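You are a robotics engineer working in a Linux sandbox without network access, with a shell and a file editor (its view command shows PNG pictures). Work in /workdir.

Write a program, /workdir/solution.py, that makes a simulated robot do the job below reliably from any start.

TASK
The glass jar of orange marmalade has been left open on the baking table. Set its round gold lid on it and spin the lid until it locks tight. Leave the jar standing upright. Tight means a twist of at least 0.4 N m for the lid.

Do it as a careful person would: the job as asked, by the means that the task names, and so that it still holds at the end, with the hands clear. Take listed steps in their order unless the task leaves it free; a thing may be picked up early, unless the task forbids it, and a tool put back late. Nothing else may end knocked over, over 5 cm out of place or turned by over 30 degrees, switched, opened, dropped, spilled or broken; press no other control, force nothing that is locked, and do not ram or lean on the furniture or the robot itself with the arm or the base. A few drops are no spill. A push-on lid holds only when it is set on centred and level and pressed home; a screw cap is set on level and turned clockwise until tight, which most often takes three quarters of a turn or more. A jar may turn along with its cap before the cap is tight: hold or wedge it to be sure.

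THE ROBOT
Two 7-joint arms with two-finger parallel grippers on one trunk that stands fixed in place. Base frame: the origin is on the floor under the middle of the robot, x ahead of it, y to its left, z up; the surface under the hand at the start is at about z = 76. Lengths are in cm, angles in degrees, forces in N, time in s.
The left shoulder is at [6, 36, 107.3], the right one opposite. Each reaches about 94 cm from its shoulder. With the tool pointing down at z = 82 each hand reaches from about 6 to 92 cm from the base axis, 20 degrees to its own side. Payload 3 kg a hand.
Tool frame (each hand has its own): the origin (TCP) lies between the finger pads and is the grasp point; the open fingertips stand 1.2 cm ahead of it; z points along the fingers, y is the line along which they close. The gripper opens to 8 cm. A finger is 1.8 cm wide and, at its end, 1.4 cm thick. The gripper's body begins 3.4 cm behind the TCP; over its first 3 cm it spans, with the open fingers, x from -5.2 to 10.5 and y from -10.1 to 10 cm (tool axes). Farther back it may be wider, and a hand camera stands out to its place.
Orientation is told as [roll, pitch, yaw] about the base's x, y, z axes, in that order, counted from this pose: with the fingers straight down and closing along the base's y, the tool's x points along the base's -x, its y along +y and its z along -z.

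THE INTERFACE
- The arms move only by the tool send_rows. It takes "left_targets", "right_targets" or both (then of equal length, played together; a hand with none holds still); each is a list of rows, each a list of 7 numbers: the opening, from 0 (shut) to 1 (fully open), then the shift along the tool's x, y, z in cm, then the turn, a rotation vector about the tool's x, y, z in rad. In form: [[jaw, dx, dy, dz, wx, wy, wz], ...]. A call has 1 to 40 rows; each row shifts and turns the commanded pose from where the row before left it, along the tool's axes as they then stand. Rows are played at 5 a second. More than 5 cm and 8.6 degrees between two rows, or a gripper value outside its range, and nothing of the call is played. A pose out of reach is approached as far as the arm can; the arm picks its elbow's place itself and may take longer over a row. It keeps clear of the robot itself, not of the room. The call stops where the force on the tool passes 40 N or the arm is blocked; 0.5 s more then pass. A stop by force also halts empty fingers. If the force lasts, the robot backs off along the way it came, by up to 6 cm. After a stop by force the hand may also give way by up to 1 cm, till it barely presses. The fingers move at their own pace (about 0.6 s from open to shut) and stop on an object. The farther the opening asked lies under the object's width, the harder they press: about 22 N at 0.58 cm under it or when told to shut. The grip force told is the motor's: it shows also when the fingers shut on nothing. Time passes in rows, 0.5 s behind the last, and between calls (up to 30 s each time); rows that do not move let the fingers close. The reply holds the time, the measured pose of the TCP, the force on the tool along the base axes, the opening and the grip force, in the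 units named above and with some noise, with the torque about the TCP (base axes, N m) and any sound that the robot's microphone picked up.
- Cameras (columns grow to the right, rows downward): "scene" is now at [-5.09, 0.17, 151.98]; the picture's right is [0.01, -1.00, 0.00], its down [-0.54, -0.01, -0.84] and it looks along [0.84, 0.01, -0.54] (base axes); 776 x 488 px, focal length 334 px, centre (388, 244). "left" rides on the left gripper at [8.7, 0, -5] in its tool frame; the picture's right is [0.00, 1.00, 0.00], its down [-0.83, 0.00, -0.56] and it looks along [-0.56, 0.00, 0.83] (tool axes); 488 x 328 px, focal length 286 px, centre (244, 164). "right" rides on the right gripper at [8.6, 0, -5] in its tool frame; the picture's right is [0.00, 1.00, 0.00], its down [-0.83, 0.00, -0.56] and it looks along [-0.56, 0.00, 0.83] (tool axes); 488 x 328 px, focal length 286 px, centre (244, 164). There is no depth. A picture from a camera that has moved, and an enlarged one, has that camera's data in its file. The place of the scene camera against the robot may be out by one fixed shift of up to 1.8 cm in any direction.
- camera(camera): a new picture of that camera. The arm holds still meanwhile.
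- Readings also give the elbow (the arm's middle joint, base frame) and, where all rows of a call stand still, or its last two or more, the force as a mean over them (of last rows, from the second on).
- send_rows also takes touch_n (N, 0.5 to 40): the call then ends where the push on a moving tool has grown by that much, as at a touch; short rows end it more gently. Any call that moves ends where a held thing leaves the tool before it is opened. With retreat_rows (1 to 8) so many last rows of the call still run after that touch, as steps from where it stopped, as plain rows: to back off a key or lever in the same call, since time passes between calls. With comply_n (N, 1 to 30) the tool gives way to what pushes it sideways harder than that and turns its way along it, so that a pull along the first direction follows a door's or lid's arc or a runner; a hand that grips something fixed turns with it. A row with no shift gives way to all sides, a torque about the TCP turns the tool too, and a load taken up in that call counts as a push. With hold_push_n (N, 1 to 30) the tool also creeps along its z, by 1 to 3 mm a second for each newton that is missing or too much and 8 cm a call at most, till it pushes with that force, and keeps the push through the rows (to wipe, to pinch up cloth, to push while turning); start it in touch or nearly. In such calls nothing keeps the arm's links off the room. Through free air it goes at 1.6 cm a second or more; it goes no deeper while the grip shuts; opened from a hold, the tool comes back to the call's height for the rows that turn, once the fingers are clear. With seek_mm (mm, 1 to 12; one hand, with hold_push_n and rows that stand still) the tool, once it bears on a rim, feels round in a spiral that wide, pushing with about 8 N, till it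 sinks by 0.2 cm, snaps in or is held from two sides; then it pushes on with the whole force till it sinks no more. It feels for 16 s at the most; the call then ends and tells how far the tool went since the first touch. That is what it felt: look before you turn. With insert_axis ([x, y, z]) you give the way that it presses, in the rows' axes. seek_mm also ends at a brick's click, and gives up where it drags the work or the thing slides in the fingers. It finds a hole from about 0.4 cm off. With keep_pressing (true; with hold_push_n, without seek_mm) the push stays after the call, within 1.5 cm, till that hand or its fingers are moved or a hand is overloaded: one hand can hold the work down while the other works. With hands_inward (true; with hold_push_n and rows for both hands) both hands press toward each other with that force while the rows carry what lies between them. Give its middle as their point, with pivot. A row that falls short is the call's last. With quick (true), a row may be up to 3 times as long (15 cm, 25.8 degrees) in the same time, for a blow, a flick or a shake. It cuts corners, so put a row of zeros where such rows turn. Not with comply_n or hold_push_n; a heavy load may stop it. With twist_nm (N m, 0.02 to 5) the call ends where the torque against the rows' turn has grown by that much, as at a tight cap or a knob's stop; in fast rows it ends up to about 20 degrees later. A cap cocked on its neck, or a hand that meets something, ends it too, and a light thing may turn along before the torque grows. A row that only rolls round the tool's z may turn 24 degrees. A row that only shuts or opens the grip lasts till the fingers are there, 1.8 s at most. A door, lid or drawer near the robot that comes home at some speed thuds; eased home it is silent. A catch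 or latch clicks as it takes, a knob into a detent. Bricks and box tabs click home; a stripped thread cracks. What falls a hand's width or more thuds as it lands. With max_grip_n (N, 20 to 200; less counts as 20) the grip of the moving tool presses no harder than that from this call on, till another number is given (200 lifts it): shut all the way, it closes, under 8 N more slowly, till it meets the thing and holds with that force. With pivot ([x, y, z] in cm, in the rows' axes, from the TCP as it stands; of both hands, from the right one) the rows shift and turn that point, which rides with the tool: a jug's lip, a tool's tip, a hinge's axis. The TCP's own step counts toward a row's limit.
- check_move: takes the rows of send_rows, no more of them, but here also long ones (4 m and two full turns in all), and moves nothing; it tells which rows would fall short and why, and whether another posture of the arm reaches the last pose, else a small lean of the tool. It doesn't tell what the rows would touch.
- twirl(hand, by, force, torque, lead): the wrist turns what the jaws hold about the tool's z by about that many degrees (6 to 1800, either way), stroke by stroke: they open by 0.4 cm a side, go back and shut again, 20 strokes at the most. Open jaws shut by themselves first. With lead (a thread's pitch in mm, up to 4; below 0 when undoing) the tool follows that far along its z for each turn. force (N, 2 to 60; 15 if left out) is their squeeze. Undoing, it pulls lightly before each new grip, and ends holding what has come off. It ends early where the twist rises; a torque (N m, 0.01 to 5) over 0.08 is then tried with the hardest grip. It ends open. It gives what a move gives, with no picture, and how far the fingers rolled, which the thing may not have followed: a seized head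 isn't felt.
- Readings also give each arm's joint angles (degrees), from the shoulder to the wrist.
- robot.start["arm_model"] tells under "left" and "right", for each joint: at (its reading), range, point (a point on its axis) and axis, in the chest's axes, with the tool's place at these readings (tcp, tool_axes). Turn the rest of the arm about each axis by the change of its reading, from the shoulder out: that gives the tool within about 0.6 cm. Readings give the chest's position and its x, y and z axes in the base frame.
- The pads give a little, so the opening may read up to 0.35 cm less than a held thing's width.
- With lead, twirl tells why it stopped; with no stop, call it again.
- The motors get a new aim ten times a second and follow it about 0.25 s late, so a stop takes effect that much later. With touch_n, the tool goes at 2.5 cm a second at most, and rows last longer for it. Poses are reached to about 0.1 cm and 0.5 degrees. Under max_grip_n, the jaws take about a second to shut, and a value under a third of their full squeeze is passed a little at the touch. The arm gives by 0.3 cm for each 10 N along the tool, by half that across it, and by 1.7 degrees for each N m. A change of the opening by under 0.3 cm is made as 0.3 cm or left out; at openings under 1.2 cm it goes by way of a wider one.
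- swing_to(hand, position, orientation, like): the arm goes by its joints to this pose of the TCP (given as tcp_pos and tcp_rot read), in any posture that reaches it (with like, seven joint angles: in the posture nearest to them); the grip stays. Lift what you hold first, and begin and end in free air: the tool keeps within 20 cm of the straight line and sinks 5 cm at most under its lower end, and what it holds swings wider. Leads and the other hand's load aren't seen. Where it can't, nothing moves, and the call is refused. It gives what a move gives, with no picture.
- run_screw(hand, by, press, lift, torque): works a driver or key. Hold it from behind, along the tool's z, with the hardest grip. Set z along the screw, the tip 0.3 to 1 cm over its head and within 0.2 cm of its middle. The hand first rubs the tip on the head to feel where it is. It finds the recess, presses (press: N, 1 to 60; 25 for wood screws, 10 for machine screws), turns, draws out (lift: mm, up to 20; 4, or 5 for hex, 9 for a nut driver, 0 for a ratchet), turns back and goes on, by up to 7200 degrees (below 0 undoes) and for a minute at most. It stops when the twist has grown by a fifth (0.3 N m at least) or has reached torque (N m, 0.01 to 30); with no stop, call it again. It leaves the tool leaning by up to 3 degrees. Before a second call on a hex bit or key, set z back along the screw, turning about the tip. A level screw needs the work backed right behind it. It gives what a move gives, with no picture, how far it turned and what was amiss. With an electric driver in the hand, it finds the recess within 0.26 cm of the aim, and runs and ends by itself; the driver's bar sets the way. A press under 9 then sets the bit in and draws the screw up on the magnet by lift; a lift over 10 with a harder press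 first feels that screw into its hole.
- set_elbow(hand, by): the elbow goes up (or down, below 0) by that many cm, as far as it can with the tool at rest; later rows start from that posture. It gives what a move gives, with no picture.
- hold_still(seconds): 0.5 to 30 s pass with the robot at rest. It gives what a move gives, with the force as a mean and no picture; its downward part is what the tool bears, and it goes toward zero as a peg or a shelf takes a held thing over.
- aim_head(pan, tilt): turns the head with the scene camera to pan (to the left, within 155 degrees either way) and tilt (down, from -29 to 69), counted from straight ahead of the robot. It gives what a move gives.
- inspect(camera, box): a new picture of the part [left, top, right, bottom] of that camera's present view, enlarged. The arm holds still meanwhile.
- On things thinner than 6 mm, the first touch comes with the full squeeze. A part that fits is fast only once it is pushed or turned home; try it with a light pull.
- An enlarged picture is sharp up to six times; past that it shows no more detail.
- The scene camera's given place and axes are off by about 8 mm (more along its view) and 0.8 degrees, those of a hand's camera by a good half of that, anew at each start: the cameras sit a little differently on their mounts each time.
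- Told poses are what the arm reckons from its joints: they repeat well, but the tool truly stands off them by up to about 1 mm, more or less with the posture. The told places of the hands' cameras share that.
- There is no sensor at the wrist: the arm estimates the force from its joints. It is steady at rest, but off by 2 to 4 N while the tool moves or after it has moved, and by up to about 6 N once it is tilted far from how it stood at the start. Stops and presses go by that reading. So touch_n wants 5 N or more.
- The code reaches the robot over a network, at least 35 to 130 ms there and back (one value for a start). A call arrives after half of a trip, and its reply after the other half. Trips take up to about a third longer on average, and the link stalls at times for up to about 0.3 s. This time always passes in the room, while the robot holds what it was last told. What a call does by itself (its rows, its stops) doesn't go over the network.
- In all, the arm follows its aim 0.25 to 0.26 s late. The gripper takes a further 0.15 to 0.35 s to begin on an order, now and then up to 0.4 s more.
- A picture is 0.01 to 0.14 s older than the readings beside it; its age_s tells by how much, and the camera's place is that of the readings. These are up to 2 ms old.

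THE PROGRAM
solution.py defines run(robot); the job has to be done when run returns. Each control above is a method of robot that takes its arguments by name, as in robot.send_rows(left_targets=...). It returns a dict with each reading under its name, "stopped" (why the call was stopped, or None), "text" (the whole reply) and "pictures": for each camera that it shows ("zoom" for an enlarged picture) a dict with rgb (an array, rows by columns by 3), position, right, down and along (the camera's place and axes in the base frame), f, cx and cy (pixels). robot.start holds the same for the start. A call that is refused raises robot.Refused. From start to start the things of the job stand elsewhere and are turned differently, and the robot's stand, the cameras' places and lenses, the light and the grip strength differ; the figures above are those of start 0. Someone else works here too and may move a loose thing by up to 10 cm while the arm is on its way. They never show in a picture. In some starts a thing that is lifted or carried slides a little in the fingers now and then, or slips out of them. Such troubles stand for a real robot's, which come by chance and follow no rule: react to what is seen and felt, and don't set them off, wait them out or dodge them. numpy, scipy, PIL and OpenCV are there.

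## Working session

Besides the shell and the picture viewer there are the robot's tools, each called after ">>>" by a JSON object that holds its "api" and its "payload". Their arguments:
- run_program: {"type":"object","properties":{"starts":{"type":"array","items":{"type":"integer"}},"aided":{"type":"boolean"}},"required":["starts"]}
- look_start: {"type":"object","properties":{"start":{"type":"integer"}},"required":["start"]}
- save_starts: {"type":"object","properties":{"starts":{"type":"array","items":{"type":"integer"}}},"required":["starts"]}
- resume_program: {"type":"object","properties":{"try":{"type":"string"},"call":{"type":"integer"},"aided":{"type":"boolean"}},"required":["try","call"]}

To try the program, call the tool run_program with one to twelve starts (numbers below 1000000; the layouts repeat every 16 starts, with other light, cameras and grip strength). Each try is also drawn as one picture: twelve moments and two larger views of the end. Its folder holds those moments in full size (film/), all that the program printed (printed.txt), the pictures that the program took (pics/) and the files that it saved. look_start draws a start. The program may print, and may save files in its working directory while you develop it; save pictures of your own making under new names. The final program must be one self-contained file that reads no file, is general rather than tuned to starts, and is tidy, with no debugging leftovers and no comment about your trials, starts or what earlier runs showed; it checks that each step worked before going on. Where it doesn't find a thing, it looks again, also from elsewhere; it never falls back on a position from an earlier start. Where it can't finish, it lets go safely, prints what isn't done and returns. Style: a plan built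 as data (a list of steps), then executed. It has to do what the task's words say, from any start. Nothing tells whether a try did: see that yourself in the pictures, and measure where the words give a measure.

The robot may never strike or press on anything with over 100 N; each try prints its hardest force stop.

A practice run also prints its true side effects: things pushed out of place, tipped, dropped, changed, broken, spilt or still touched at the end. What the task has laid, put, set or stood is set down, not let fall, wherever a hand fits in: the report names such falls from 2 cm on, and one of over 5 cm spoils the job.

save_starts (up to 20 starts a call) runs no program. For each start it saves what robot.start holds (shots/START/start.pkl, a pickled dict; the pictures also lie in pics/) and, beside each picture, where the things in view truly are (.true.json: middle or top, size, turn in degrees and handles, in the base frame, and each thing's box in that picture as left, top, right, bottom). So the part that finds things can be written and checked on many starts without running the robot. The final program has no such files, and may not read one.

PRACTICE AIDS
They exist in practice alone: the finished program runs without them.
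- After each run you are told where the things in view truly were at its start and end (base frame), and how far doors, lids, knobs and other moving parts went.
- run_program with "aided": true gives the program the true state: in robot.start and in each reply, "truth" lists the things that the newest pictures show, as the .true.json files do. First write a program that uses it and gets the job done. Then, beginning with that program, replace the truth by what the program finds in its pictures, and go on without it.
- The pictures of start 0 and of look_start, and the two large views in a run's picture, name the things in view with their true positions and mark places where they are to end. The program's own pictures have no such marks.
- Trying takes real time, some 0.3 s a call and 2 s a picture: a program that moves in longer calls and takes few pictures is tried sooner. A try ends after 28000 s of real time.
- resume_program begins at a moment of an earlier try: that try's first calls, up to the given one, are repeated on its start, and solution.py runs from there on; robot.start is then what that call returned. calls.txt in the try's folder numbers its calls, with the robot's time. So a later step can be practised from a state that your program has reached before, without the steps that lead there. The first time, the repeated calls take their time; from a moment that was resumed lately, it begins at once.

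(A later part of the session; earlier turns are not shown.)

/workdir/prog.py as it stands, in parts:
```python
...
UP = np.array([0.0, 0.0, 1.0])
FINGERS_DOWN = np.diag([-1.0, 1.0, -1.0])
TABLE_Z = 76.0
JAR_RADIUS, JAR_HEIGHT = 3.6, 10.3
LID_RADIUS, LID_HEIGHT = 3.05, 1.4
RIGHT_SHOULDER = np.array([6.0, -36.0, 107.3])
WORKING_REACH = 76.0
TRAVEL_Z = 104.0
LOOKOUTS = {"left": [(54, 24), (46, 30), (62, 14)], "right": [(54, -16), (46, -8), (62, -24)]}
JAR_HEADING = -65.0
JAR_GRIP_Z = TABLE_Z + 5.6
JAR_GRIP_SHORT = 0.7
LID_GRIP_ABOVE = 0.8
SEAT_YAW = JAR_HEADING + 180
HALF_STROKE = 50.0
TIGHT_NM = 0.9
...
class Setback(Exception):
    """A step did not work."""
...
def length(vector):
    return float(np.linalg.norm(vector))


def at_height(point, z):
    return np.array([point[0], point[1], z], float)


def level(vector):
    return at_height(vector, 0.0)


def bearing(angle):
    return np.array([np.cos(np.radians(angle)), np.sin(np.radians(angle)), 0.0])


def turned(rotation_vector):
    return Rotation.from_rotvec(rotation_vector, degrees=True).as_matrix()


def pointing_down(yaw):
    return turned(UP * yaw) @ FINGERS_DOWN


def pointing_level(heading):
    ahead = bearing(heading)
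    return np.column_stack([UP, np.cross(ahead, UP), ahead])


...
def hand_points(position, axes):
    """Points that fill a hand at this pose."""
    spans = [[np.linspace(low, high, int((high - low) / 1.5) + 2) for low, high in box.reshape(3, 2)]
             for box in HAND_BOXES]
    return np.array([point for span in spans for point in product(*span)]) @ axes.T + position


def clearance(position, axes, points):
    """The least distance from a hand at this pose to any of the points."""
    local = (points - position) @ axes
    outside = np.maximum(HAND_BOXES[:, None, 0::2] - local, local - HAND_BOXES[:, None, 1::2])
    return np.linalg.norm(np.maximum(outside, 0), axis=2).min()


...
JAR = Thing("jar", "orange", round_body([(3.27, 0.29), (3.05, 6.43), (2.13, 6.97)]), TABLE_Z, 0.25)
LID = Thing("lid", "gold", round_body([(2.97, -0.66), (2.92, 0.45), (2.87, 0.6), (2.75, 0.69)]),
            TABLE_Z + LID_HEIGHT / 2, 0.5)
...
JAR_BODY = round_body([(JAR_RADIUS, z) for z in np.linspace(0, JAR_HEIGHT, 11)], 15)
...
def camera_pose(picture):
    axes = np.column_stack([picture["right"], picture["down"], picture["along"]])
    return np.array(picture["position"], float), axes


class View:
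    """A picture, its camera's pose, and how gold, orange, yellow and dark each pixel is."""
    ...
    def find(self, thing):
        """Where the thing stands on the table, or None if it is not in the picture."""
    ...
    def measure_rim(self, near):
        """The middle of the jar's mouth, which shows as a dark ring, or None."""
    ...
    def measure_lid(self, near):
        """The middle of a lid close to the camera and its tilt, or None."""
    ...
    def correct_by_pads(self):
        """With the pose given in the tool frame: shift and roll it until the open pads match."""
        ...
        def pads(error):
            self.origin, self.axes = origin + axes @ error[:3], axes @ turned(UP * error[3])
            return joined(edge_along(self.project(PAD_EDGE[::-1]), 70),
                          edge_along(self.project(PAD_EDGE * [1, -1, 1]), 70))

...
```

```bash
cd /workdir && cat >> prog.py <<'E'


# ---------------------------------------------------------------- the robot

class Hand:
    """One gripper with its camera."""

    def __init__(self, robot, name, readings):
        self.robot, self.name, self.readings = robot, name, readings
        self.jaw = 1.0
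        self.mount = None

    def read(self, what):
        return self.readings[f"{self.name}_{what}"]

    @property
    def position(self):
        return np.array(self.read("tcp_pos"), float)

    @property
    def axes(self):
        return Rotation.from_euler("xyz", self.read("tcp_rot"), degrees=True).as_matrix() @ FINGERS_DOWN

    def holds(self, radius):
        return self.jaw == 0 and abs(self.read("finger_gap") - 2 * radius) < 0.5

    def rows(self, shift, turn, step, turn_step):
        """Rows for a shift along the base's axes and a turn about the tool's."""
        count = max(1, int(np.ceil(length(shift) / step)), int(np.ceil(length(turn) / turn_step)))
        shift, turn = self.axes.T @ shift / count, np.array(turn, float) / count
        return [[self.jaw, *(turned(i * turn).T @ shift).tolist(), *np.radians(turn).tolist()]
                for i in range(count)]

    def move_by(self, shift=(0, 0, 0), turn=(0, 0, 0), step=3.5, turn_step=8.0, **limits):
        """Move in a straight line; tells whether the move was stopped on the way."""
        rows = self.rows(shift, turn, step, turn_step)
        for first in range(0, len(rows), 40):
            self.readings.update(self.robot.send_rows(**{f"{self.name}_targets": rows[first:first + 40]}, **limits))
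            if self.readings["stopped"]:
                return True
        return False

    def move_to(self, position, axes=None, **options):
        """Move through free air, and make sure of getting there."""
        turn = Rotation.from_matrix(self.axes.T @ (self.axes if axes is None else axes)).as_rotvec(degrees=True)
        if self.move_by(position - self.position, turn, **options):
            raise Setback(f"the {self.name} hand was stopped: {self.readings['stopped']}")
        if length(position - self.position) > 1.0:
            raise Setback(f"the {self.name} hand does not reach {np.round(position, 1)}")

    def grip(self, jaw):
        self.jaw = jaw
        self.move_by()

    def picture(self):
        return self.robot.camera(camera=self.name)["pictures"][self.name]

    def look(self):
        origin, axes = self.mount
        return View(self.picture(), self.position + self.axes @ origin, self.axes @ axes)

    def calibrate(self):
        """Find the camera's true mount from where it shows the open finger pads."""
        picture = self.picture()
        origin, axes = camera_pose(picture)
        view = View(picture, (origin - self.position) @ self.axes, self.axes.T @ axes)
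        if view.correct_by_pads():
            self.mount = view.origin, view.axes


def lid_grip_yaw(lid, jar, left_axes):
    """A yaw at which the right hand can go down to the lid past the held jar, or None."""
    left_position = at_height(jar - JAR_GRIP_SHORT * left_axes[:, 2], JAR_GRIP_Z)
    points = np.vstack([JAR_BODY + jar, hand_points(left_position, left_axes)])
    points = points[np.linalg.norm((points - lid)[:, :2], axis=1) < 15]
    if len(points) == 0:
        return SEAT_YAW
    room = {yaw: min(clearance(lid + rise * UP, pointing_down(yaw), points) for rise in (LID_GRIP_ABOVE, 4, 8, 12))
            for yaw in range(-50, 176, 5)}
    yaw = max(room, key=lambda yaw: min(room[yaw], 2.5) - 0.002 * abs(yaw - SEAT_YAW))
    return yaw if room[yaw] > 0.8 else None


class Job:
    """The steps of the job, and what is known between them."""

    def __init__(self, robot):
        self.robot = robot
        readings = dict(robot.start)
        self.left, self.right = Hand(robot, "left", readings), Hand(robot, "right", readings)
        self.jar = self.lid = self.rim = self.jar_home = None
        self.ahead = bearing(JAR_HEADING)

    def survey(self):
        self.jar = self.lid = None
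        for places in zip(LOOKOUTS["left"], LOOKOUTS["right"]):
            for hand, place in zip((self.left, self.right), places):
                hand.move_to(at_height(place, TRAVEL_Z + 2), pointing_down(0))
            for hand in (self.left, self.right):
                if hand.mount is None:
                    hand.calibrate()
            if self.left.mount is None or self.right.mount is None:
                continue
            views = [self.left.look(), self.right.look()]
            self.jar = next((p for p in (v.find(JAR) for v in views) if p is not None), self.jar)
            self.lid = next((p for p in (v.find(LID) for v in views[::-1]) if p is not None), self.lid)
            if self.jar is not None and self.lid is not None:
                return
        raise Setback("the jar and the lid are not both to be seen")

    def hold_jar(self):
        left, axes = self.left, pointing_level(JAR_HEADING)
        left.move_to(at_height(self.jar - 14 * self.ahead, TRAVEL_Z), axes)
        for back, z in ((14, TABLE_Z + 17), (13, TABLE_Z + 7), (7, JAR_GRIP_Z)):
            left.move_to(at_height(self.jar - back * self.ahead, z), axes)
            seen = left.look().find(JAR)
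            if seen is None or length(seen - self.jar) > 2:
                raise Setback("the jar is not where it was")
            self.jar = seen
        left.move_to(at_height(self.jar - 6 * self.ahead, JAR_GRIP_Z), axes)
        self.close_on_jar()
        if self.jar_home is None:
            self.jar_home = self.jar

    def close_on_jar(self):
        left = self.left
        for _ in range(3):
            left.move_to(at_height(self.jar - JAR_GRIP_SHORT * self.ahead, JAR_GRIP_Z), pointing_level(JAR_HEADING),
                         step=1, touch_n=8)
            left.grip(0)
            if not left.holds(JAR_RADIUS):
                break
            self.see_rim()
            if abs((self.jar - left.position) @ self.ahead - JAR_GRIP_SHORT) < 0.25:
                return
            left.grip(1)
        raise Setback("the left hand has no good hold of the jar")

    def see_rim(self):
        near = at_height(self.left.position + JAR_GRIP_SHORT * self.ahead, TABLE_Z + JAR_HEIGHT)
        self.rim = self.left.look().measure_rim(near)
        if self.rim is None:
            raise Setback("the jar's mouth is not to be seen")
        self.jar = at_height(self.rim, TABLE_Z)

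    def carry_jar(self, place):
        left = self.left
        left.move_by(0.7 * UP, step=0.4)
        left.move_to(left.position + level(place - self.jar), step=1.2)
        left.move_by((JAR_GRIP_Z - left.position[2]) * UP, step=0.3, touch_n=10)
        if not left.holds(JAR_RADIUS):
            raise Setback("the jar slipped")
        self.jar = place

    def bring_jar(self):
        def suits(spot):
            path = np.linspace(self.jar, spot, 20)
            return (length(level(spot - RIGHT_SHOULDER)) < WORKING_REACH
                    and np.linalg.norm((path - self.lid)[:, :2], axis=1).min() > min(8.5, length(level(self.jar - self.lid)) - 0.1)
                    and lid_grip_yaw(self.lid, spot, self.left.axes) is not None)

        if suits(self.jar):
            return
        spots = [np.array([x, y, TABLE_Z]) for x in range(62, 71, 2) for y in range(-10, 20)]
        spot = next(filter(suits, sorted(spots, key=lambda spot: length(spot - self.jar))), None)
        if spot is None:
            raise Setback("there is no place for the jar that both hands reach")
        self.carry_jar(spot)
        self.left.grip(1)
        self.close_on_jar()

    def pick_lid(self):
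        right = self.right
        yaw = lid_grip_yaw(self.lid, self.jar, self.left.axes)
        if yaw is None:
            raise Setback("the lid lies too near the jar")
        axes = pointing_down(yaw)
        for back, z in ((6, TABLE_Z + 21), (0, TABLE_Z + 6)):
            right.move_to(at_height(self.lid - back * bearing(yaw), TABLE_Z + 21), axes)
            right.move_to(at_height(self.lid - back * bearing(yaw), z), axes)
            seen = right.look().find(LID)
            if seen is None or length(seen - self.lid) > 1.5:
                raise Setback("the lid is not where it was")
            self.lid = seen
        right.move_to(self.lid + 4 * UP, axes)
        right.move_to(self.lid + LID_GRIP_ABOVE * UP, axes, step=1, touch_n=8)
        right.grip(0)
        if not right.holds(LID_RADIUS):
            raise Setback("the right hand missed the lid")
        right.move_to(at_height(self.lid, self.rim[2] + 3.7), step=2)
        self.check_lid_held()

    def check_lid_held(self):
        if not self.right.holds(LID_RADIUS):
            raise Setback("the lid slipped out of the fingers")

    def seat_lid(self):
        right, left = self.right, self.left
        self.see_rim()
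        right.look()
        right.move_to(self.rim + 3.7 * UP, pointing_down(SEAT_YAW), step=2)
        self.check_lid_held()
        right.look()
        right.move_to(self.rim + 2.2 * UP, pointing_down(SEAT_YAW), step=1, touch_n=8)
        for _ in range(6):
            self.check_lid_held()
            seen = left.look().measure_lid(right.position - LID_GRIP_ABOVE * UP)
            if seen is None:
                raise Setback("the lid is not to be seen over the jar")
            miss = self.rim + 1.0 * UP - seen[0]
            print("miss", miss.round(2), round(seen[1], 1))
            if length(level(miss)) < 0.05 and abs(miss[2]) < 0.2:
                break
            right.move_by(miss, step=0.5)
        right.move_by(-1.3 * UP, step=0.15, touch_n=6)
        seen = left.look().measure_lid(right.position - LID_GRIP_ABOVE * UP)
        print("seat", seen and ((seen[0] - self.rim).round(2), round(seen[1], 1)))
        if seen is None or seen[0][2] - self.rim[2] > 0.35:
            raise Setback("the lid does not go onto the neck")
        right.grip(0.92)
        seen = left.look().measure_lid(self.rim)
        print("free", seen and ((seen[0] - self.rim).round(2), round(seen[1], 1)))

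    def regrip_lid(self, yaw, sunk):
        self.right.grip(0.92)
        self.right.move_to(self.rim + (LID_GRIP_ABOVE - sunk) * UP, pointing_down(yaw))
        idle = self.twist()
        self.right.grip(0)
        if not self.right.holds(LID_RADIUS):
            raise Setback("the right hand missed the lid on the jar")
        return idle

    def twist(self):
        return (self.right.read("ft_torque")[2] - self.left.read("ft_torque")[2]) / 2

    def spin_lid(self):
        for stroke in range(5):
            self.regrip_lid(SEAT_YAW + HALF_STROKE, min(0.1 * stroke, 0.3))
            if self.right.move_by(-0.1 * UP, 2 * HALF_STROKE * UP, turn_step=4, twist_nm=0.5):
                return
        raise Setback("the lid turns without getting tighter")

    def tighten_lid(self):
        idle = self.regrip_lid(SEAT_YAW + 25, 0.2)
        twists = []
        while len(twists) < 18 and max(twists, default=0) < TIGHT_NM:
            self.right.move_by(turn=2 * UP, turn_step=1)
            twists.append(self.twist() - idle)
        print("twists", np.round(twists, 2))
        self.right.grip(1)
        self.right.move_to(self.rim + 11 * UP)
        seen = self.left.look().measure_lid(self.rim - 0.4 * UP)
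        print("closed", seen and ((seen[0] - self.rim).round(2), round(seen[1], 1)))

    def return_jar(self):
        if length(self.jar - self.jar_home) > 1:
            self.right.move_to(at_height(LOOKOUTS["right"][0], TRAVEL_Z), pointing_down(60))
            self.carry_jar(self.jar_home)

    def let_go(self):
        right, left = self.right, self.left
        if right.holds(LID_RADIUS) and self.lid is not None:
            right.move_to(at_height(right.position, TABLE_Z + 14), step=2)
            right.move_to(at_height(self.lid, TABLE_Z + 14), step=2)
            right.move_by((self.lid[2] + LID_GRIP_ABOVE - right.position[2]) * UP, step=1, touch_n=8)
        right.grip(1)
        right.move_by(max(TRAVEL_Z - right.position[2], 0) * UP)
        right.move_to(at_height(LOOKOUTS["right"][0], TRAVEL_Z + 2), pointing_down(0))
        left.grip(1)
        if left.position[2] < TABLE_Z + 15:
            left.move_by(-9 * self.ahead, step=1.5)
        left.move_by(max(TRAVEL_Z - left.position[2], 0) * UP)


Step = namedtuple("Step", "goal action")
PLAN = [
    Step("find the jar and the lid", Job.survey),
    Step("take hold of the jar", Job.hold_jar),
    Step("stand the jar where both hands reach it", Job.bring_jar),
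    Step("pick up the lid", Job.pick_lid),
    Step("set the lid on the jar", Job.seat_lid),
    Step("spin the lid down", Job.spin_lid),
    Step("tighten the lid", Job.tighten_lid),
    Step("stand the jar back in its place", Job.return_jar),
    Step("take the hands clear", Job.let_go),
]


def run(robot):
    job = Job(robot)
    for _ in range(4):
        try:
            for step in PLAN:
                step.action(job)
            print("Done.")
            return
        except Setback as setback:
            print(f"Setback: could not {step.goal}: {setback}")
            job.let_go()
E
cat > dev.py <<'E'


# ---- development wrapper
import pickle as _p, contextlib as _c, traceback as _t, sys as _s
_run = run
class _Spy:
    def __init__(s, r):
        s.r = r; s.start = r.start; s.Refused = r.Refused; s.log = []; s.last = r.start; s.known = {}; s.note(r.start)
    def note(s, rep):
        seen = {it['name']: it for it in rep.get('truth') or [] if it['name'] in ('lid', 'jam jar')}
        s.known.update(seen); return seen
    def __getattr__(s, name):
        def call(**k):
            rep = getattr(s.r, name)(**k)
            f = _s._getframe(1); st = []
            while f: st.append(f.f_code.co_name); f = f.f_back
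            where = '/'.join(n for n in st[::-1] if hasattr(Job, n) and n[0] != '_')
            if name == 'camera':
                seen = s.note(rep); cam = k['camera']; job = _JOB[0]
                s.log.append(dict(tag=where, cam=cam, pic=rep['pictures'][cam], rep={a: b for a, b in s.last.items() if a not in ('pictures', 'truth', 'arm_model')}, truth=seen, known=dict(s.known), mount=getattr(job, cam).mount if cam != 'scene' else None, rim=job.rim))
                print('#', len(s.log) - 1, where, cam, [(a, v['centre'], v['yaw'], v['tilt']) for a, v in seen.items()])
            elif name == 'send_rows':
                s.last = rep; h = 'left' if 'left_targets' in k else 'right'
                odd = [l for l in rep['text'].split('\n') if ':' not in l or 'reach' in l or 'sound' in l]
                print(f"t={rep['t']}", where, h, rep[h + '_tcp_pos'], rep[h + '_tcp_rot'], 'F', rep[h + '_wrist_force'], 'gap', rep[h + '_finger_gap'], rep[h + '_grip_force'], '!! %s' % odd if odd else '', 'STOP ' + rep['stopped'][:110] if rep['stopped'] else '')
            return rep
        return call
_JOB = []
_init = Job.__init__
def _spy_init(self, *a): _JOB[:] = [self]; _init(self, *a)
Job.__init__ = _spy_init
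def run(robot):
    spy = _Spy(robot)
    with open('trace.txt', 'w') as f, _c.redirect_stdout(f):
        try: _run(spy)
        except Exception: print('ERR', _t.format_exc()[-600:].replace('\n', ' | '))
        finally: _p.dump(spy.log, open('log.pkl', 'wb'))
    print(''.join(l[:300] for l in open('trace.txt') if l.startswith(('Setback', 'ERR', 'Done', 'Not done', 'Could not'))))
E
cat prog.py dev.py > solution.py; python -c "import solution"
```

```text
(no output)
```

>>> {"api": "run_program", "payload": {"starts": [16,17,18,19], "aided": true}}

```text
start 16: the program ran to its end; ended at 117 s after 84 calls; force stops 0; side effects: none; picture: runs/014_start16/film.png
truly, at the start (base frame, cm): jam jar middle [61.0, -6.1, 81.1], turned 2.0 degrees; lid middle [73.0, -8.0, 76.7], turned -90.0 degrees
truly, at the end (base frame, cm): jam jar middle [60.9, -6.1, 81.1], turned 1.0 degrees; lid middle [60.9, -6.1, 85.9], turned -62.0 degrees; dough ball middle [91.4, -5.3, 77.3]
Done.

start 17: the program ran to its end; ended at 135 s after 96 calls; force stops 0; side effects: none; picture: runs/014_start17/film.png
truly, at the start (base frame, cm): jam jar middle [79.1, 31.9, 81.1], turned 85.0 degrees; lid middle [78.0, -8.0, 76.7], turned -90.0 degrees
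truly, at the end (base frame, cm): jam jar middle [79.0, 31.7, 81.1], turned 69.0 degrees; lid middle [79.0, 31.7, 85.9], turned -10.0 degrees; spare baking tray middle [102.5, 49.0, 77.4], turned -92.0 degrees
Done.

start 18: the program ran to its end; ended at 108 s after 81 calls; force stops 0; side effects: none; picture: runs/014_start18/film.png
truly, at the start (base frame, cm): jam jar middle [72.9, -1.4, 81.1], turned 23.0 degrees
truly, at the end (base frame, cm): jam jar middle [73.0, -1.4, 81.1], turned 22.0 degrees; lid middle [73.0, -1.4, 85.9], turned -2.0 degrees; dough ball middle [100.0, 8.4, 77.4]; dough ball middle [101.2, 4.0, 77.3]; dough ball middle [96.4, -10.3, 77.3]; dough ball middle [101.1, -1.1, 77.4]; dough ball middle [101.1, -5.5, 77.2]; tray of dough balls middle [101.6, -2.5, 77.4], turned -87.0 degrees; dough ball middle [104.7, 4.4, 77.2]; dough ball middle [104.9, 8.3, 77.4]
Done.

start 19: the program ran to its end; ended at 118 s after 85 calls; force stops 0; side effects: none; picture: runs/014_start19/film.png
truly, at the start (base frame, cm): jam jar middle [62.3, 24.4, 81.1], turned 16.0 degrees; lid middle [73.0, -3.0, 76.7], turned -90.0 degrees; dough ball middle [91.4, -0.2, 77.3]; dough ball middle [93.2, -5.6, 77.3]
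truly, at the end (base frame, cm): jam jar middle [62.4, 24.6, 81.1], turned 11.0 degrees; lid middle [62.4, 24.6, 85.9], turned -2.0 degrees
Done.
```

```bash
cd /workdir && grep -h "^miss\|^seat\|^free\|^twists\|^closed\|^ *[0-9]" runs/014_*/trace.txt; cut -c1-200 runs/014_start17/trace.txt | grep -v "^miss" | sed -n 8,120p | grep "^#\|STOP\|!!"
```

```text
miss [ 0.02 -0.1  -0.58] 1.7
miss [ 0.07 -0.01  0.03] 1.7
miss [-0.03  0.03  0.01] 1.8
seat (array([-0.02,  0.  ,  0.04]), 1.6)
free (array([-0.01,  0.01,  0.03]), 1.4)
twists [0.44 0.7  0.67 0.62 0.56 0.48 0.46 0.52 0.62 0.64 0.66 0.68 0.82 0.88
 1.02]
closed (array([-0.08, -0.01, -0.27]), 2.0)
miss [ 0.02 -0.16 -0.48] 0.8
miss [-0.01 -0.03 -0.03] 0.9
seat (array([ 0.  ,  0.02, -0.01]), 1.0)
free (array([ 0.  ,  0.01, -0.02]), 0.6)
twists [0.5  0.51 0.54 0.62 0.38 0.4  0.46 0.56 0.65 0.66 0.68 0.68 0.69 0.63
 0.63 0.58 0.63 0.55]
closed (array([-0.02, -0.11, -0.3 ]), 0.7)
miss [ 0.01  0.01 -0.57] 1.5
miss [ 0.   -0.    0.02] 1.9
seat (array([-0.01,  0.01,  0.01]), 1.6)
free (array([-0.03,  0.01,  0.01]), 1.2)
twists [0.5  0.58 0.59 0.67 0.6  0.62 0.67 0.72 0.7  0.78 0.72 0.66 0.52 0.52
 0.52 0.55 0.5  0.44]
closed (array([ 0.  , -0.04, -0.26]), 1.5)
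miss [-0.11 -0.18 -0.66] 0.7
miss [-0.02 -0.04  0.03] 0.6
seat (array([-0.03,  0.07,  0.18]), 0.7)
free (array([-0.03,  0.07,  0.17]), 0.6)
twists [0.54 0.57 0.64 0.64 0.66 0.8  0.81 0.79 0.82 0.88 1.05]
closed (array([ 0.2 ,  0.39, -0.09]), 0.8)
# 4 hold_jar left [('jam jar', [79.1, 31.9, 81.1], 85.0, 0), ('lid', [78.0, -8.0, 76.7], -90.0, 0)]
# 5 hold_jar left [('jam jar', [79.1, 31.9, 81.1], 85.0, 0), ('lid', [78.0, -8.0, 76.7], -90.0, 0)]
# 6 hold_jar left [('jam jar', [79.1, 31.9, 81.1], 85.0, 0), ('lid', [78.0, -8.0, 76.7], -90.0, 0)]
# 7 hold_jar/close_on_jar/see_rim left [('jam jar', [79.0, 31.9, 81.1], 85.0, 0), ('lid', [78.0, -8.0, 76.7], -90.0, 0)]
t=24.0 bring_jar/carry_jar left [61.73, 15.46, 82.42] [-126.8, 89.9, -11.9] F [1.6, 0.2, 2.6] gap 7.14 29.3  STOP stopped in row 3 (left hand): the force on the tool changed by as much as was asked; t
# 8 bring_jar/close_on_jar/see_rim left [('jam jar', [61.9, 15.1, 81.1], 80.0, 0), ('lid', [78.0, -8.0, 76.7], -90.0, 0)]
# 9 bring_jar/close_on_jar/see_rim left [('jam jar', [61.9, 15.2, 81.1], 80.0, 0), ('lid', [78.0, -8.0, 76.7], -90.0, 0)]
# 10 pick_lid right [('jam jar', [61.9, 15.2, 81.1], 80.0, 0), ('lid', [78.0, -8.0, 76.7], -90.0, 0)]
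# 11 pick_lid right [('jam jar', [61.9, 15.2, 81.1], 80.0, 0), ('lid', [78.0, -8.0, 76.7], -90.0, 0)]
# 12 seat_lid/see_rim left [('jam jar', [61.9, 15.2, 81.1], 80.0, 0), ('lid', [78.1, -8.1, 89.3], -90.0, 0)]
# 13 seat_lid right [('jam jar', [61.9, 15.2, 81.1], 80.0, 0), ('lid', [78.1, -8.1, 89.3], -90.0, 0)]
# 14 seat_lid right [('jam jar', [61.9, 15.2, 81.1], 80.0, 0), ('lid', [61.9, 15.2, 89.5], -90.0, 1)]
# 15 seat_lid left [('jam jar', [61.9, 15.2, 81.1], 80.0, 0), ('lid', [61.8, 15.3, 87.8], -90.0, 1)]
# 16 seat_lid left [('jam jar', [61.9, 15.2, 81.1], 80.0, 0), ('lid', [61.9, 15.2, 87.3], -90.0, 1)]
t=55.2 seat_lid right [61.87, 15.16, 86.97] [0.0, -0.1, 114.9] F [0.0, 0.8, 0.6] gap 5.95 28.6  STOP stopped in row 9 (right hand): the force on the tool changed by as much as was asked; the commanded
# 17 seat_lid left [('jam jar', [61.9, 15.2, 81.2], 80.0, 0), ('lid', [61.9, 15.2, 86.3], -90.0, 0)]
# 18 seat_lid left [('jam jar', [61.9, 15.2, 81.1], 80.0, 0), ('lid', [61.9, 15.2, 86.2], -90.0, 0)]
t=91.4 spin_lid right [61.85, 15.22, 86.88] [-0.5, 0.0, 107.1] F [-0.6, 0.5, -0.5] gap 6.02 29.1  STOP stopped in row 16 (right hand): the torque grew by the amount asked; the commanded pose is now th
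# 19 tighten_lid left [('jam jar', [61.9, 15.1, 81.1], 69.0, 0), ('lid', [61.9, 15.1, 85.9], -10.0, 0)]
```

View /workdir/runs/014_start17/film.png

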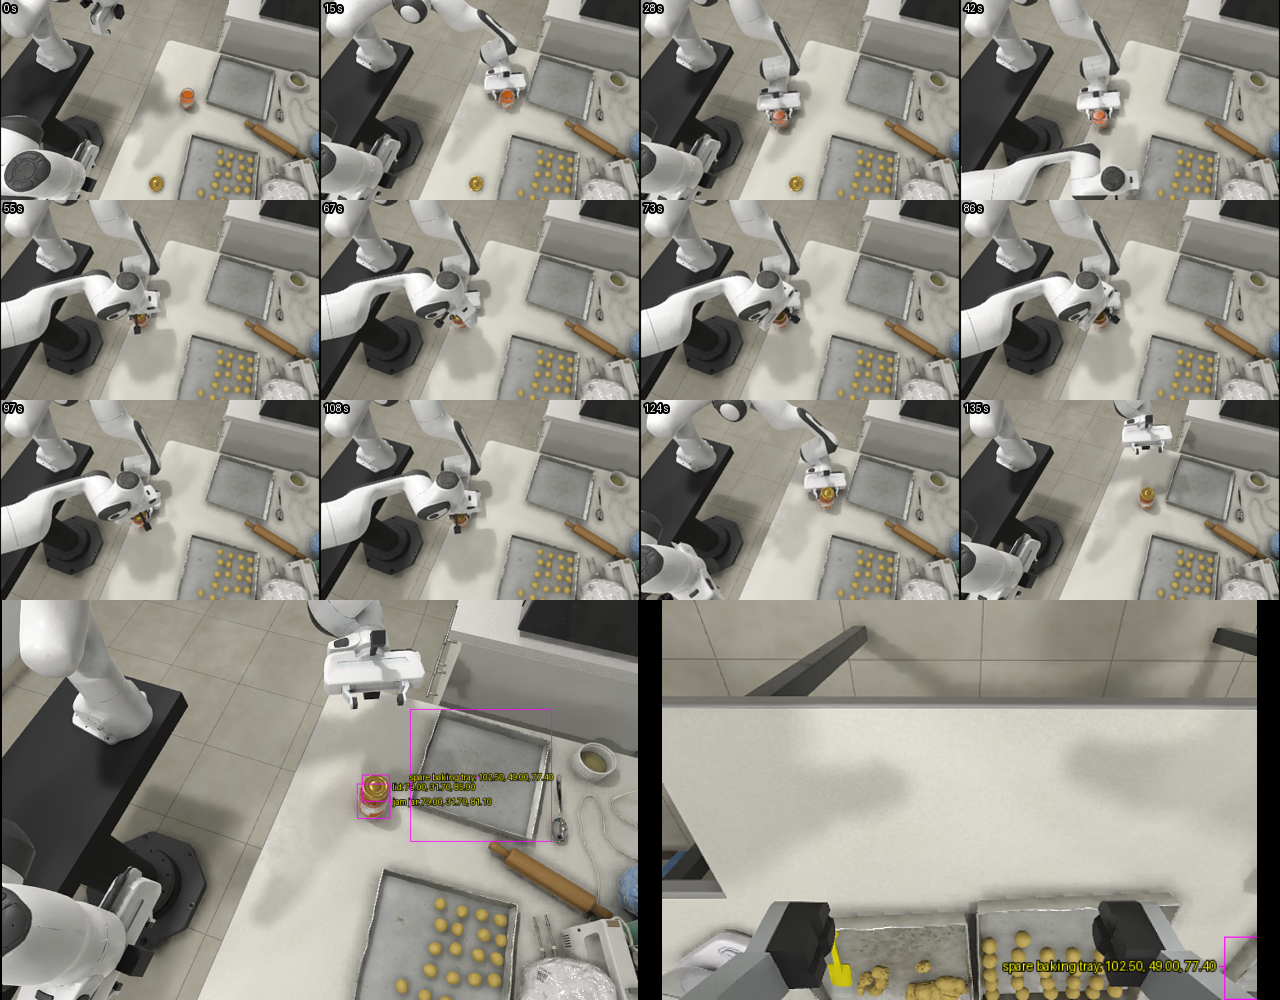

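```bash
cd /workdir && grep "jar" runs/014_start17/trace.txt | sed -n 10,26p | cut -c1-190; echo; grep -v "tighten_lid right" runs/014_start19/trace.txt | sed -n 14,80p | cut -c1-170
```

```text
t=11.8 hold_jar left [76.17, 38.14, 81.51] [90.0, 89.9, -154.9] F [1.8, 0.6, 0.7] gap 8.0 0.0  
# 6 hold_jar left [('jam jar', [79.1, 31.9, 81.1], 85.0, 0), ('lid', [78.0, -8.0, 76.7], -90.0, 0)]
t=12.7 hold_jar left [76.47, 37.29, 81.7] [84.4, 89.8, -160.4] F [2.2, -0.5, 1.0] gap 8.0 0.0  
t=15.4 hold_jar/close_on_jar left [78.77, 32.4, 81.53] [-105.7, 89.8, 9.4] F [1.2, 0.1, 2.5] gap 8.0 0.1  
t=16.6 hold_jar/close_on_jar left [78.78, 32.43, 81.52] [-112.4, 90.0, 2.8] F [1.3, 0.0, 2.6] gap 7.14 29.2  
# 7 hold_jar/close_on_jar/see_rim left [('jam jar', [79.0, 31.9, 81.1], 85.0, 0), ('lid', [78.0, -8.0, 76.7], -90.0, 0)]
t=18.0 bring_jar/carry_jar left [78.85, 32.39, 82.2] [-80.4, 90.0, 34.8] F [0.4, 0.0, -1.9] gap 7.14 29.4  
t=22.8 bring_jar/carry_jar left [61.76, 15.47, 82.42] [-110.2, 89.9, 4.8] F [4.0, 2.3, 6.7] gap 7.14 29.0  
t=24.0 bring_jar/carry_jar left [61.73, 15.46, 82.42] [-126.8, 89.9, -11.9] F [1.6, 0.2, 2.6] gap 7.14 29.3  STOP stopped in row 3 (left hand): the force on the tool changed by as much as wa
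t=25.6 bring_jar left [61.72, 15.46, 82.44] [-120.9, 89.9, -5.9] F [1.8, 0.2, 1.5] gap 8.0 0.0  
t=26.5 bring_jar/close_on_jar left [61.65, 15.6, 81.57] [-126.9, 89.9, -12.0] F [1.2, -0.1, 2.4] gap 8.0 0.0  
t=28.1 bring_jar/close_on_jar left [61.69, 15.6, 81.56] [-126.8, 90.0, -11.8] F [2.2, 0.5, 2.3] gap 7.1 29.4  
# 8 bring_jar/close_on_jar/see_rim left [('jam jar', [61.9, 15.1, 81.1], 80.0, 0), ('lid', [78.0, -8.0, 76.7], -90.0, 0)]
t=29.4 bring_jar/close_on_jar left [61.68, 15.59, 81.55] [-125.6, 90.0, -10.6] F [1.1, 0.2, 2.2] gap 8.0 0.1  
t=30.2 bring_jar/close_on_jar left [61.57, 15.91, 81.62] [-124.2, 90.0, -9.3] F [1.3, 0.3, 1.7] gap 8.0 0.1  
t=31.9 bring_jar/close_on_jar left [61.56, 15.92, 81.59] [-125.0, 90.0, -10.1] F [1.4, 0.4, 1.9] gap 7.1 29.7  
# 9 bring_jar/close_on_jar/see_rim left [('jam jar', [61.9, 15.2, 81.1], 80.0, 0), ('lid', [78.0, -8.0, 76.7], -90.0, 0)]

t=13.3 hold_jar left [59.85, 29.77, 81.61] [-23.0, 89.9, 92.0] F [-0.4, 1.6, -2.1] gap 8.0 0.0  
t=16.0 hold_jar/close_on_jar left [62.1, 24.92, 81.59] [-24.6, 90.0, 90.3] F [1.1, 2.7, -2.6] gap 8.0 0.1  
t=17.6 hold_jar/close_on_jar left [62.12, 24.94, 81.62] [106.3, 89.7, -138.5] F [1.5, 2.5, -2.9] gap 7.06 38.8  
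# 7 hold_jar/close_on_jar/see_rim left [('jam jar', [62.3, 24.4, 81.1], 16.0, 0), ('lid', [73.0, -3.0, 76.7], -90.0, 0)]
t=18.9 bring_jar/carry_jar left [62.07, 24.86, 82.24] [94.4, 89.6, -150.3] F [1.3, 2.4, -8.4] gap 7.06 38.9  
t=21.0 bring_jar/carry_jar left [61.71, 15.43, 82.27] [98.9, 89.7, -145.8] F [1.3, 0.1, -7.0] gap 6.97 36.0  
t=22.2 bring_jar/carry_jar left [61.66, 15.39, 81.72] [127.1, 89.7, -117.6] F [0.8, -0.1, -3.2] gap 6.97 35.9  
t=23.3 bring_jar left [61.67, 15.42, 81.63] [124.8, 89.7, -120.0] F [1.1, -0.1, -1.6] gap 7.97 0.1  
t=24.1 bring_jar/close_on_jar left [61.76, 15.64, 81.63] [27.6, 89.7, 142.8] F [0.3, 0.2, -1.7] gap 7.97 0.0  
t=25.7 bring_jar/close_on_jar left [61.74, 15.62, 81.63] [30.1, 89.8, 145.1] F [0.4, 0.1, -1.3] gap 6.96 38.9  
# 8 bring_jar/close_on_jar/see_rim left [('jam jar', [62.0, 14.8, 81.1], 13.0, 0), ('lid', [73.0, -3.0, 76.7], -90.0, 0)]
t=29.6 pick_lid right [75.26, -8.54, 96.96] [0.3, 0.1, 115.0] F [1.2, -1.0, 0.4] gap 8.0 0.1  
t=30.3 pick_lid right [75.24, -8.43, 96.99] [-0.5, -0.2, 114.8] F [1.2, -1.9, 0.0] gap 8.0 0.1  
# 9 pick_lid right [('jam jar', [62.0, 14.9, 81.1], 13.0, 0), ('lid', [73.0, -3.0, 76.7], -90.0, 0)]
t=32.2 pick_lid right [73.02, -3.21, 96.98] [0.2, 0.1, 115.2] F [1.9, -0.3, -0.7] gap 8.0 0.0  
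t=33.9 pick_lid right [73.02, -3.02, 82.03] [0.0, 0.2, 114.8] F [0.9, -0.4, 0.4] gap 8.0 0.0  
# 10 pick_lid right [('jam jar', [62.0, 14.9, 81.1], 13.0, 0), ('lid', [73.0, -3.0, 76.7], -90.0, 0)]
t=35.5 pick_lid right [72.98, -2.9, 80.71] [0.1, -0.1, 115.1] F [0.2, -0.3, 1.1] gap 8.0 0.2  
t=37.4 pick_lid right [72.98, -2.95, 77.48] [0.1, -0.1, 115.1] F [0.4, -0.9, 0.0] gap 8.0 0.0  
t=39.0 pick_lid right [72.98, -2.95, 77.47] [0.1, -0.1, 115.1] F [0.4, -1.1, 0.1] gap 5.93 38.9  
t=41.0 pick_lid right [72.95, -3.08, 89.99] [0.0, -0.1, 115.0] F [1.2, 0.7, 0.3] gap 5.93 39.1  
# 11 seat_lid/see_rim left [('jam jar', [62.0, 14.9, 81.1], 13.0, 0), ('lid', [73.0, -3.1, 89.3], -90.0, 0)]
# 12 seat_lid right [('jam jar', [62.0, 14.9, 81.1], 13.0, 0), ('lid', [73.0, -3.1, 89.3], -90.0, 0)]
t=44.0 seat_lid right [62.17, 14.95, 90.03] [-0.1, 0.0, 115.0] F [1.0, -2.4, 0.3] gap 5.93 39.1  
# 13 seat_lid right [('jam jar', [62.0, 14.9, 81.1], 13.0, 0), ('lid', [62.2, 14.9, 89.3], -90.0, 0)]
t=45.3 seat_lid right [62.04, 14.99, 88.53] [-0.1, -0.1, 115.1] F [0.8, -1.6, 0.9] gap 5.93 39.6  
# 14 seat_lid left [('jam jar', [62.0, 14.9, 81.1], 13.0, 0), ('lid', [62.1, 15.0, 87.8], -90.0, 0)]
miss [-0.11 -0.18 -0.66] 0.7
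t=46.6 seat_lid right [61.97, 14.84, 87.82] [-0.1, -0.1, 115.0] F [1.4, -1.1, 1.0] gap 5.93 38.6  
# 15 seat_lid left [('jam jar', [62.0, 14.9, 81.1], 13.0, 0), ('lid', [62.0, 14.8, 87.1], -90.0, 0)]
miss [-0.02 -0.04  0.03] 0.6
t=49.3 seat_lid right [61.94, 14.85, 87.02] [0.0, -0.1, 115.0] F [1.8, -1.0, 1.6] gap 5.93 39.3  STOP stopped in row 9 (right hand): the force on the tool changed by as m
# 16 seat_lid left [('jam jar', [62.0, 14.8, 81.1], 13.0, 0), ('lid', [62.0, 14.8, 86.2], -90.0, 0)]
seat (array([-0.03,  0.07,  0.18]), 0.7)
t=50.6 seat_lid right [61.94, 14.85, 87.02] [0.0, -0.1, 115.0] F [1.4, -1.5, 1.3] gap 7.33 0.1  
# 17 seat_lid left [('jam jar', [62.0, 14.8, 81.1], 13.0, 0), ('lid', [62.0, 14.8, 86.2], -90.0, 0)]
free (array([-0.03,  0.07,  0.17]), 0.6)
t=51.6 spin_lid/regrip_lid right [61.94, 14.85, 87.02] [0.0, -0.1, 115.0] F [1.3, -1.5, 1.4] gap 7.33 0.0  
t=53.5 spin_lid/regrip_lid right [62.06, 14.92, 87.08] [0.0, 0.2, 164.9] F [2.9, -0.7, 1.3] gap 7.33 0.0  
t=55.2 spin_lid/regrip_lid right [62.06, 14.89, 87.05] [0.0, 0.2, 164.9] F [2.0, -1.0, 1.1] gap 5.95 38.6  
t=60.7 spin_lid right [61.95, 14.87, 86.94] [0.2, 0.2, 64.9] F [-1.9, -3.1, 0.4] gap 5.95 39.0  
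t=62.7 spin_lid/regrip_lid right [61.93, 14.86, 86.93] [0.3, 0.2, 64.8] F [1.3, -0.8, 0.1] gap 7.35 0.1  
t=65.9 spin_lid/regrip_lid right [62.25, 14.97, 87.07] [-0.2, 0.5, 165.2] F [0.2, 0.3, 1.2] gap 7.35 0.0  
t=67.5 spin_lid/regrip_lid right [62.26, 14.93, 87.07] [0.1, 0.5, 165.0] F [-0.6, -3.2, 1.4] gap 5.98 39.1  
t=73.1 spin_lid right [61.99, 14.87, 86.98] [-0.1, 0.4, 65.4] F [-4.8, -8.7, 1.4] gap 5.97 38.9  
t=74.9 spin_lid/regrip_lid right [61.91, 14.79, 86.93] [-0.1, 0.4, 65.4] F [1.7, -2.9, -0.2] gap 7.37 0.0  
t=78.1 spin_lid/regrip_lid right [62.41, 15.19, 87.05] [-0.4, 0.5, 164.7] F [0.5, -1.1, 0.4] gap 7.37 0.2  
t=79.7 spin_lid/regrip_lid right [62.4, 15.03, 87.03] [-0.2, 0.4, 164.7] F [-0.3, -5.7, 1.1] gap 6.0 38.9  
t=83.9 spin_lid right [62.26, 14.93, 86.98] [-0.1, 0.0, 110.9] F [0.0, -1.1, 0.8] gap 6.0 38.5  STOP stopped in row 15 (right hand): the torque grew by the amount asked; 
t=85.0 tighten_lid/regrip_lid right [62.26, 14.93, 86.97] [-0.1, 0.0, 111.1] F [-0.1, -0.2, 1.1] gap 7.39 0.1  
t=86.4 tighten_lid/regrip_lid right [62.17, 14.9, 86.97] [0.2, -0.1, 140.3] F [0.2, -1.5, 1.2] gap 7.39 0.1  
t=88.2 tighten_lid/regrip_lid right [62.2, 14.95, 86.98] [0.2, 0.0, 140.2] F [2.8, -0.2, 2.2] gap 5.96 38.8  
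twists [0.54 0.57 0.64 0.64 0.66 0.8  0.81 0.79 0.82 0.88 1.05]
# 18 tighten_lid left [('jam jar', [62.2, 15.2, 81.2], 11.0, 0), ('lid', [62.2, 15.2, 86.0], -2.0, 0)]
closed (array([ 0.2 ,  0.39, -0.09]), 0.8)
t=104.7 return_jar right [54.05, -16.04, 104.0] [0.0, -0.1, 59.7] F [1.4, -1.4, 0.2] gap 7.96 0.1  
t=105.8 return_jar/carry_jar left [61.94, 16.02, 82.3] [55.7, 89.6, 170.4] F [1.4, 0.0, -8.1] gap 6.92 37.3  
t=108.0 return_jar/carry_jar left [62.13, 25.55, 82.36] [56.5, 89.6, 171.2] F [1.7, 0.6, -9.1] gap 6.92 37.8  
t=109.1 return_jar/carry_jar left [62.14, 25.54, 81.65] [72.8, 89.8, -172.5] F [1.7, 0.5, -5.8] gap 6.92 37.2  
t=109.9 let_go right [54.08, -16.01, 103.99] [0.0, 0.1, 59.9] F [1.6, -1.8, 1.0] gap 7.96 0.0  
t=110.7 let_go right [54.09, -16.02, 103.99] [0.0, 0.1, 59.9] F [1.9, -1.6, 1.0] gap 7.96 0.1  
t=112.9 let_go right [53.96, -16.02, 106.0] [0.3, -0.1, 0.0] F [0.6, -1.2, 0.1] gap 7.96 0.0  
t=114.1 let_go left [62.14, 25.54, 81.56] [78.1, 89.8, -167.2] F [1.4, 0.4, -3.2] gap 8.0 0.0  
t=115.8 let_go left [58.3, 33.71, 81.59] [72.0, 89.8, -173.2] F [1.9, -0.3, -2.5] gap 8.0 0.0  
t=117.8 let_go left [58.39, 33.65, 103.98] [62.9, 89.6, 177.6] F [1.2, -0.8, -3.4] gap 8.0 0.0  
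Done.
```

```bash
cd /workdir && python - <<'E'
s=open('prog.py').read()
a=s.index('    def rows(self, shift'); b=s.index('    def grip(self, jaw):')
s=s[:a]+'''    def rows(self, shift, turn, step, turn_step):
        """Rows for a shift along the base's axes and a turn about the tool's."""
        count = max(1, int(np.ceil(length(shift) / step)), int(np.ceil(length(turn) / turn_step)))
        shift, turn = self.aim_axes.T @ shift / count, np.array(turn, float) / count
        return [[self.jaw, *(turned(i * turn).T @ shift).tolist(), *np.radians(turn).tolist()]
                for i in range(count)]

    def move_by(self, shift=(0, 0, 0), turn=(0, 0, 0), step=3.5, turn_step=8.0, **limits):
        """Move in a straight line; tells whether the move was stopped on the way."""
        rows = self.rows(shift, turn, step, turn_step)
        for first in range(0, len(rows), 40):
            self.readings.update(self.robot.send_rows(**{f"{self.name}_targets": rows[first:first + 40]}, **limits))
            if self.readings["stopped"]:
                self.aim, self.aim_axes = self.position, self.axes
                return True
        self.aim, self.aim_axes = self.aim + shift, self.aim_axes @ turned(turn)
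        return False

    def move_to(self, position, axes=None, within=0.5, **options):
        """Move through free air, and make sure of getting there."""
        axes = self.aim_axes if axes is None else axes
        for _ in range(3):
            turn = Rotation.from_matrix(self.aim_axes.T @ axes).as_rotvec(degrees=True)
            if self.move_by(position - self.aim, turn, **options):
                raise Setback(f"the {self.name} hand was stopped: {self.readings['stopped']}")
            self.aim, self.aim_axes = self.position, self.axes
            if length(position - self.position) < within:
                return
        if length(position - self.position) > 0.5:
            raise Setback(f"the {self.name} hand does not reach {np.round(position, 1)}")

'''+s[b:]
s=s.replace("        self.jaw = 1.0\n","        self.aim, self.aim_axes = self.position, self.axes\n        self.jaw = 1.0\n")
s=s.replace("self.right.move_to(self.rim + (LID_GRIP_ABOVE - sunk) * UP, pointing_down(yaw))","self.right.move_to(self.rim + (LID_GRIP_ABOVE - sunk) * UP, pointing_down(yaw), within=0.15)")
s=s.replace("left.move_to(at_height(self.jar - 6 * self.ahead, JAR_GRIP_Z), axes)","left.move_to(at_height(self.jar - 6 * self.ahead, JAR_GRIP_Z), axes, within=0.15)")
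s=s.replace("                         step=1, touch_n=8)\n            left.grip(0)","                         within=0.15, step=1, touch_n=8)\n            left.grip(0)")
open('prog.py','w').write(s)
E
cat prog.py dev.py > solution.py; python -c "import solution"
```

```text
(no output)
```

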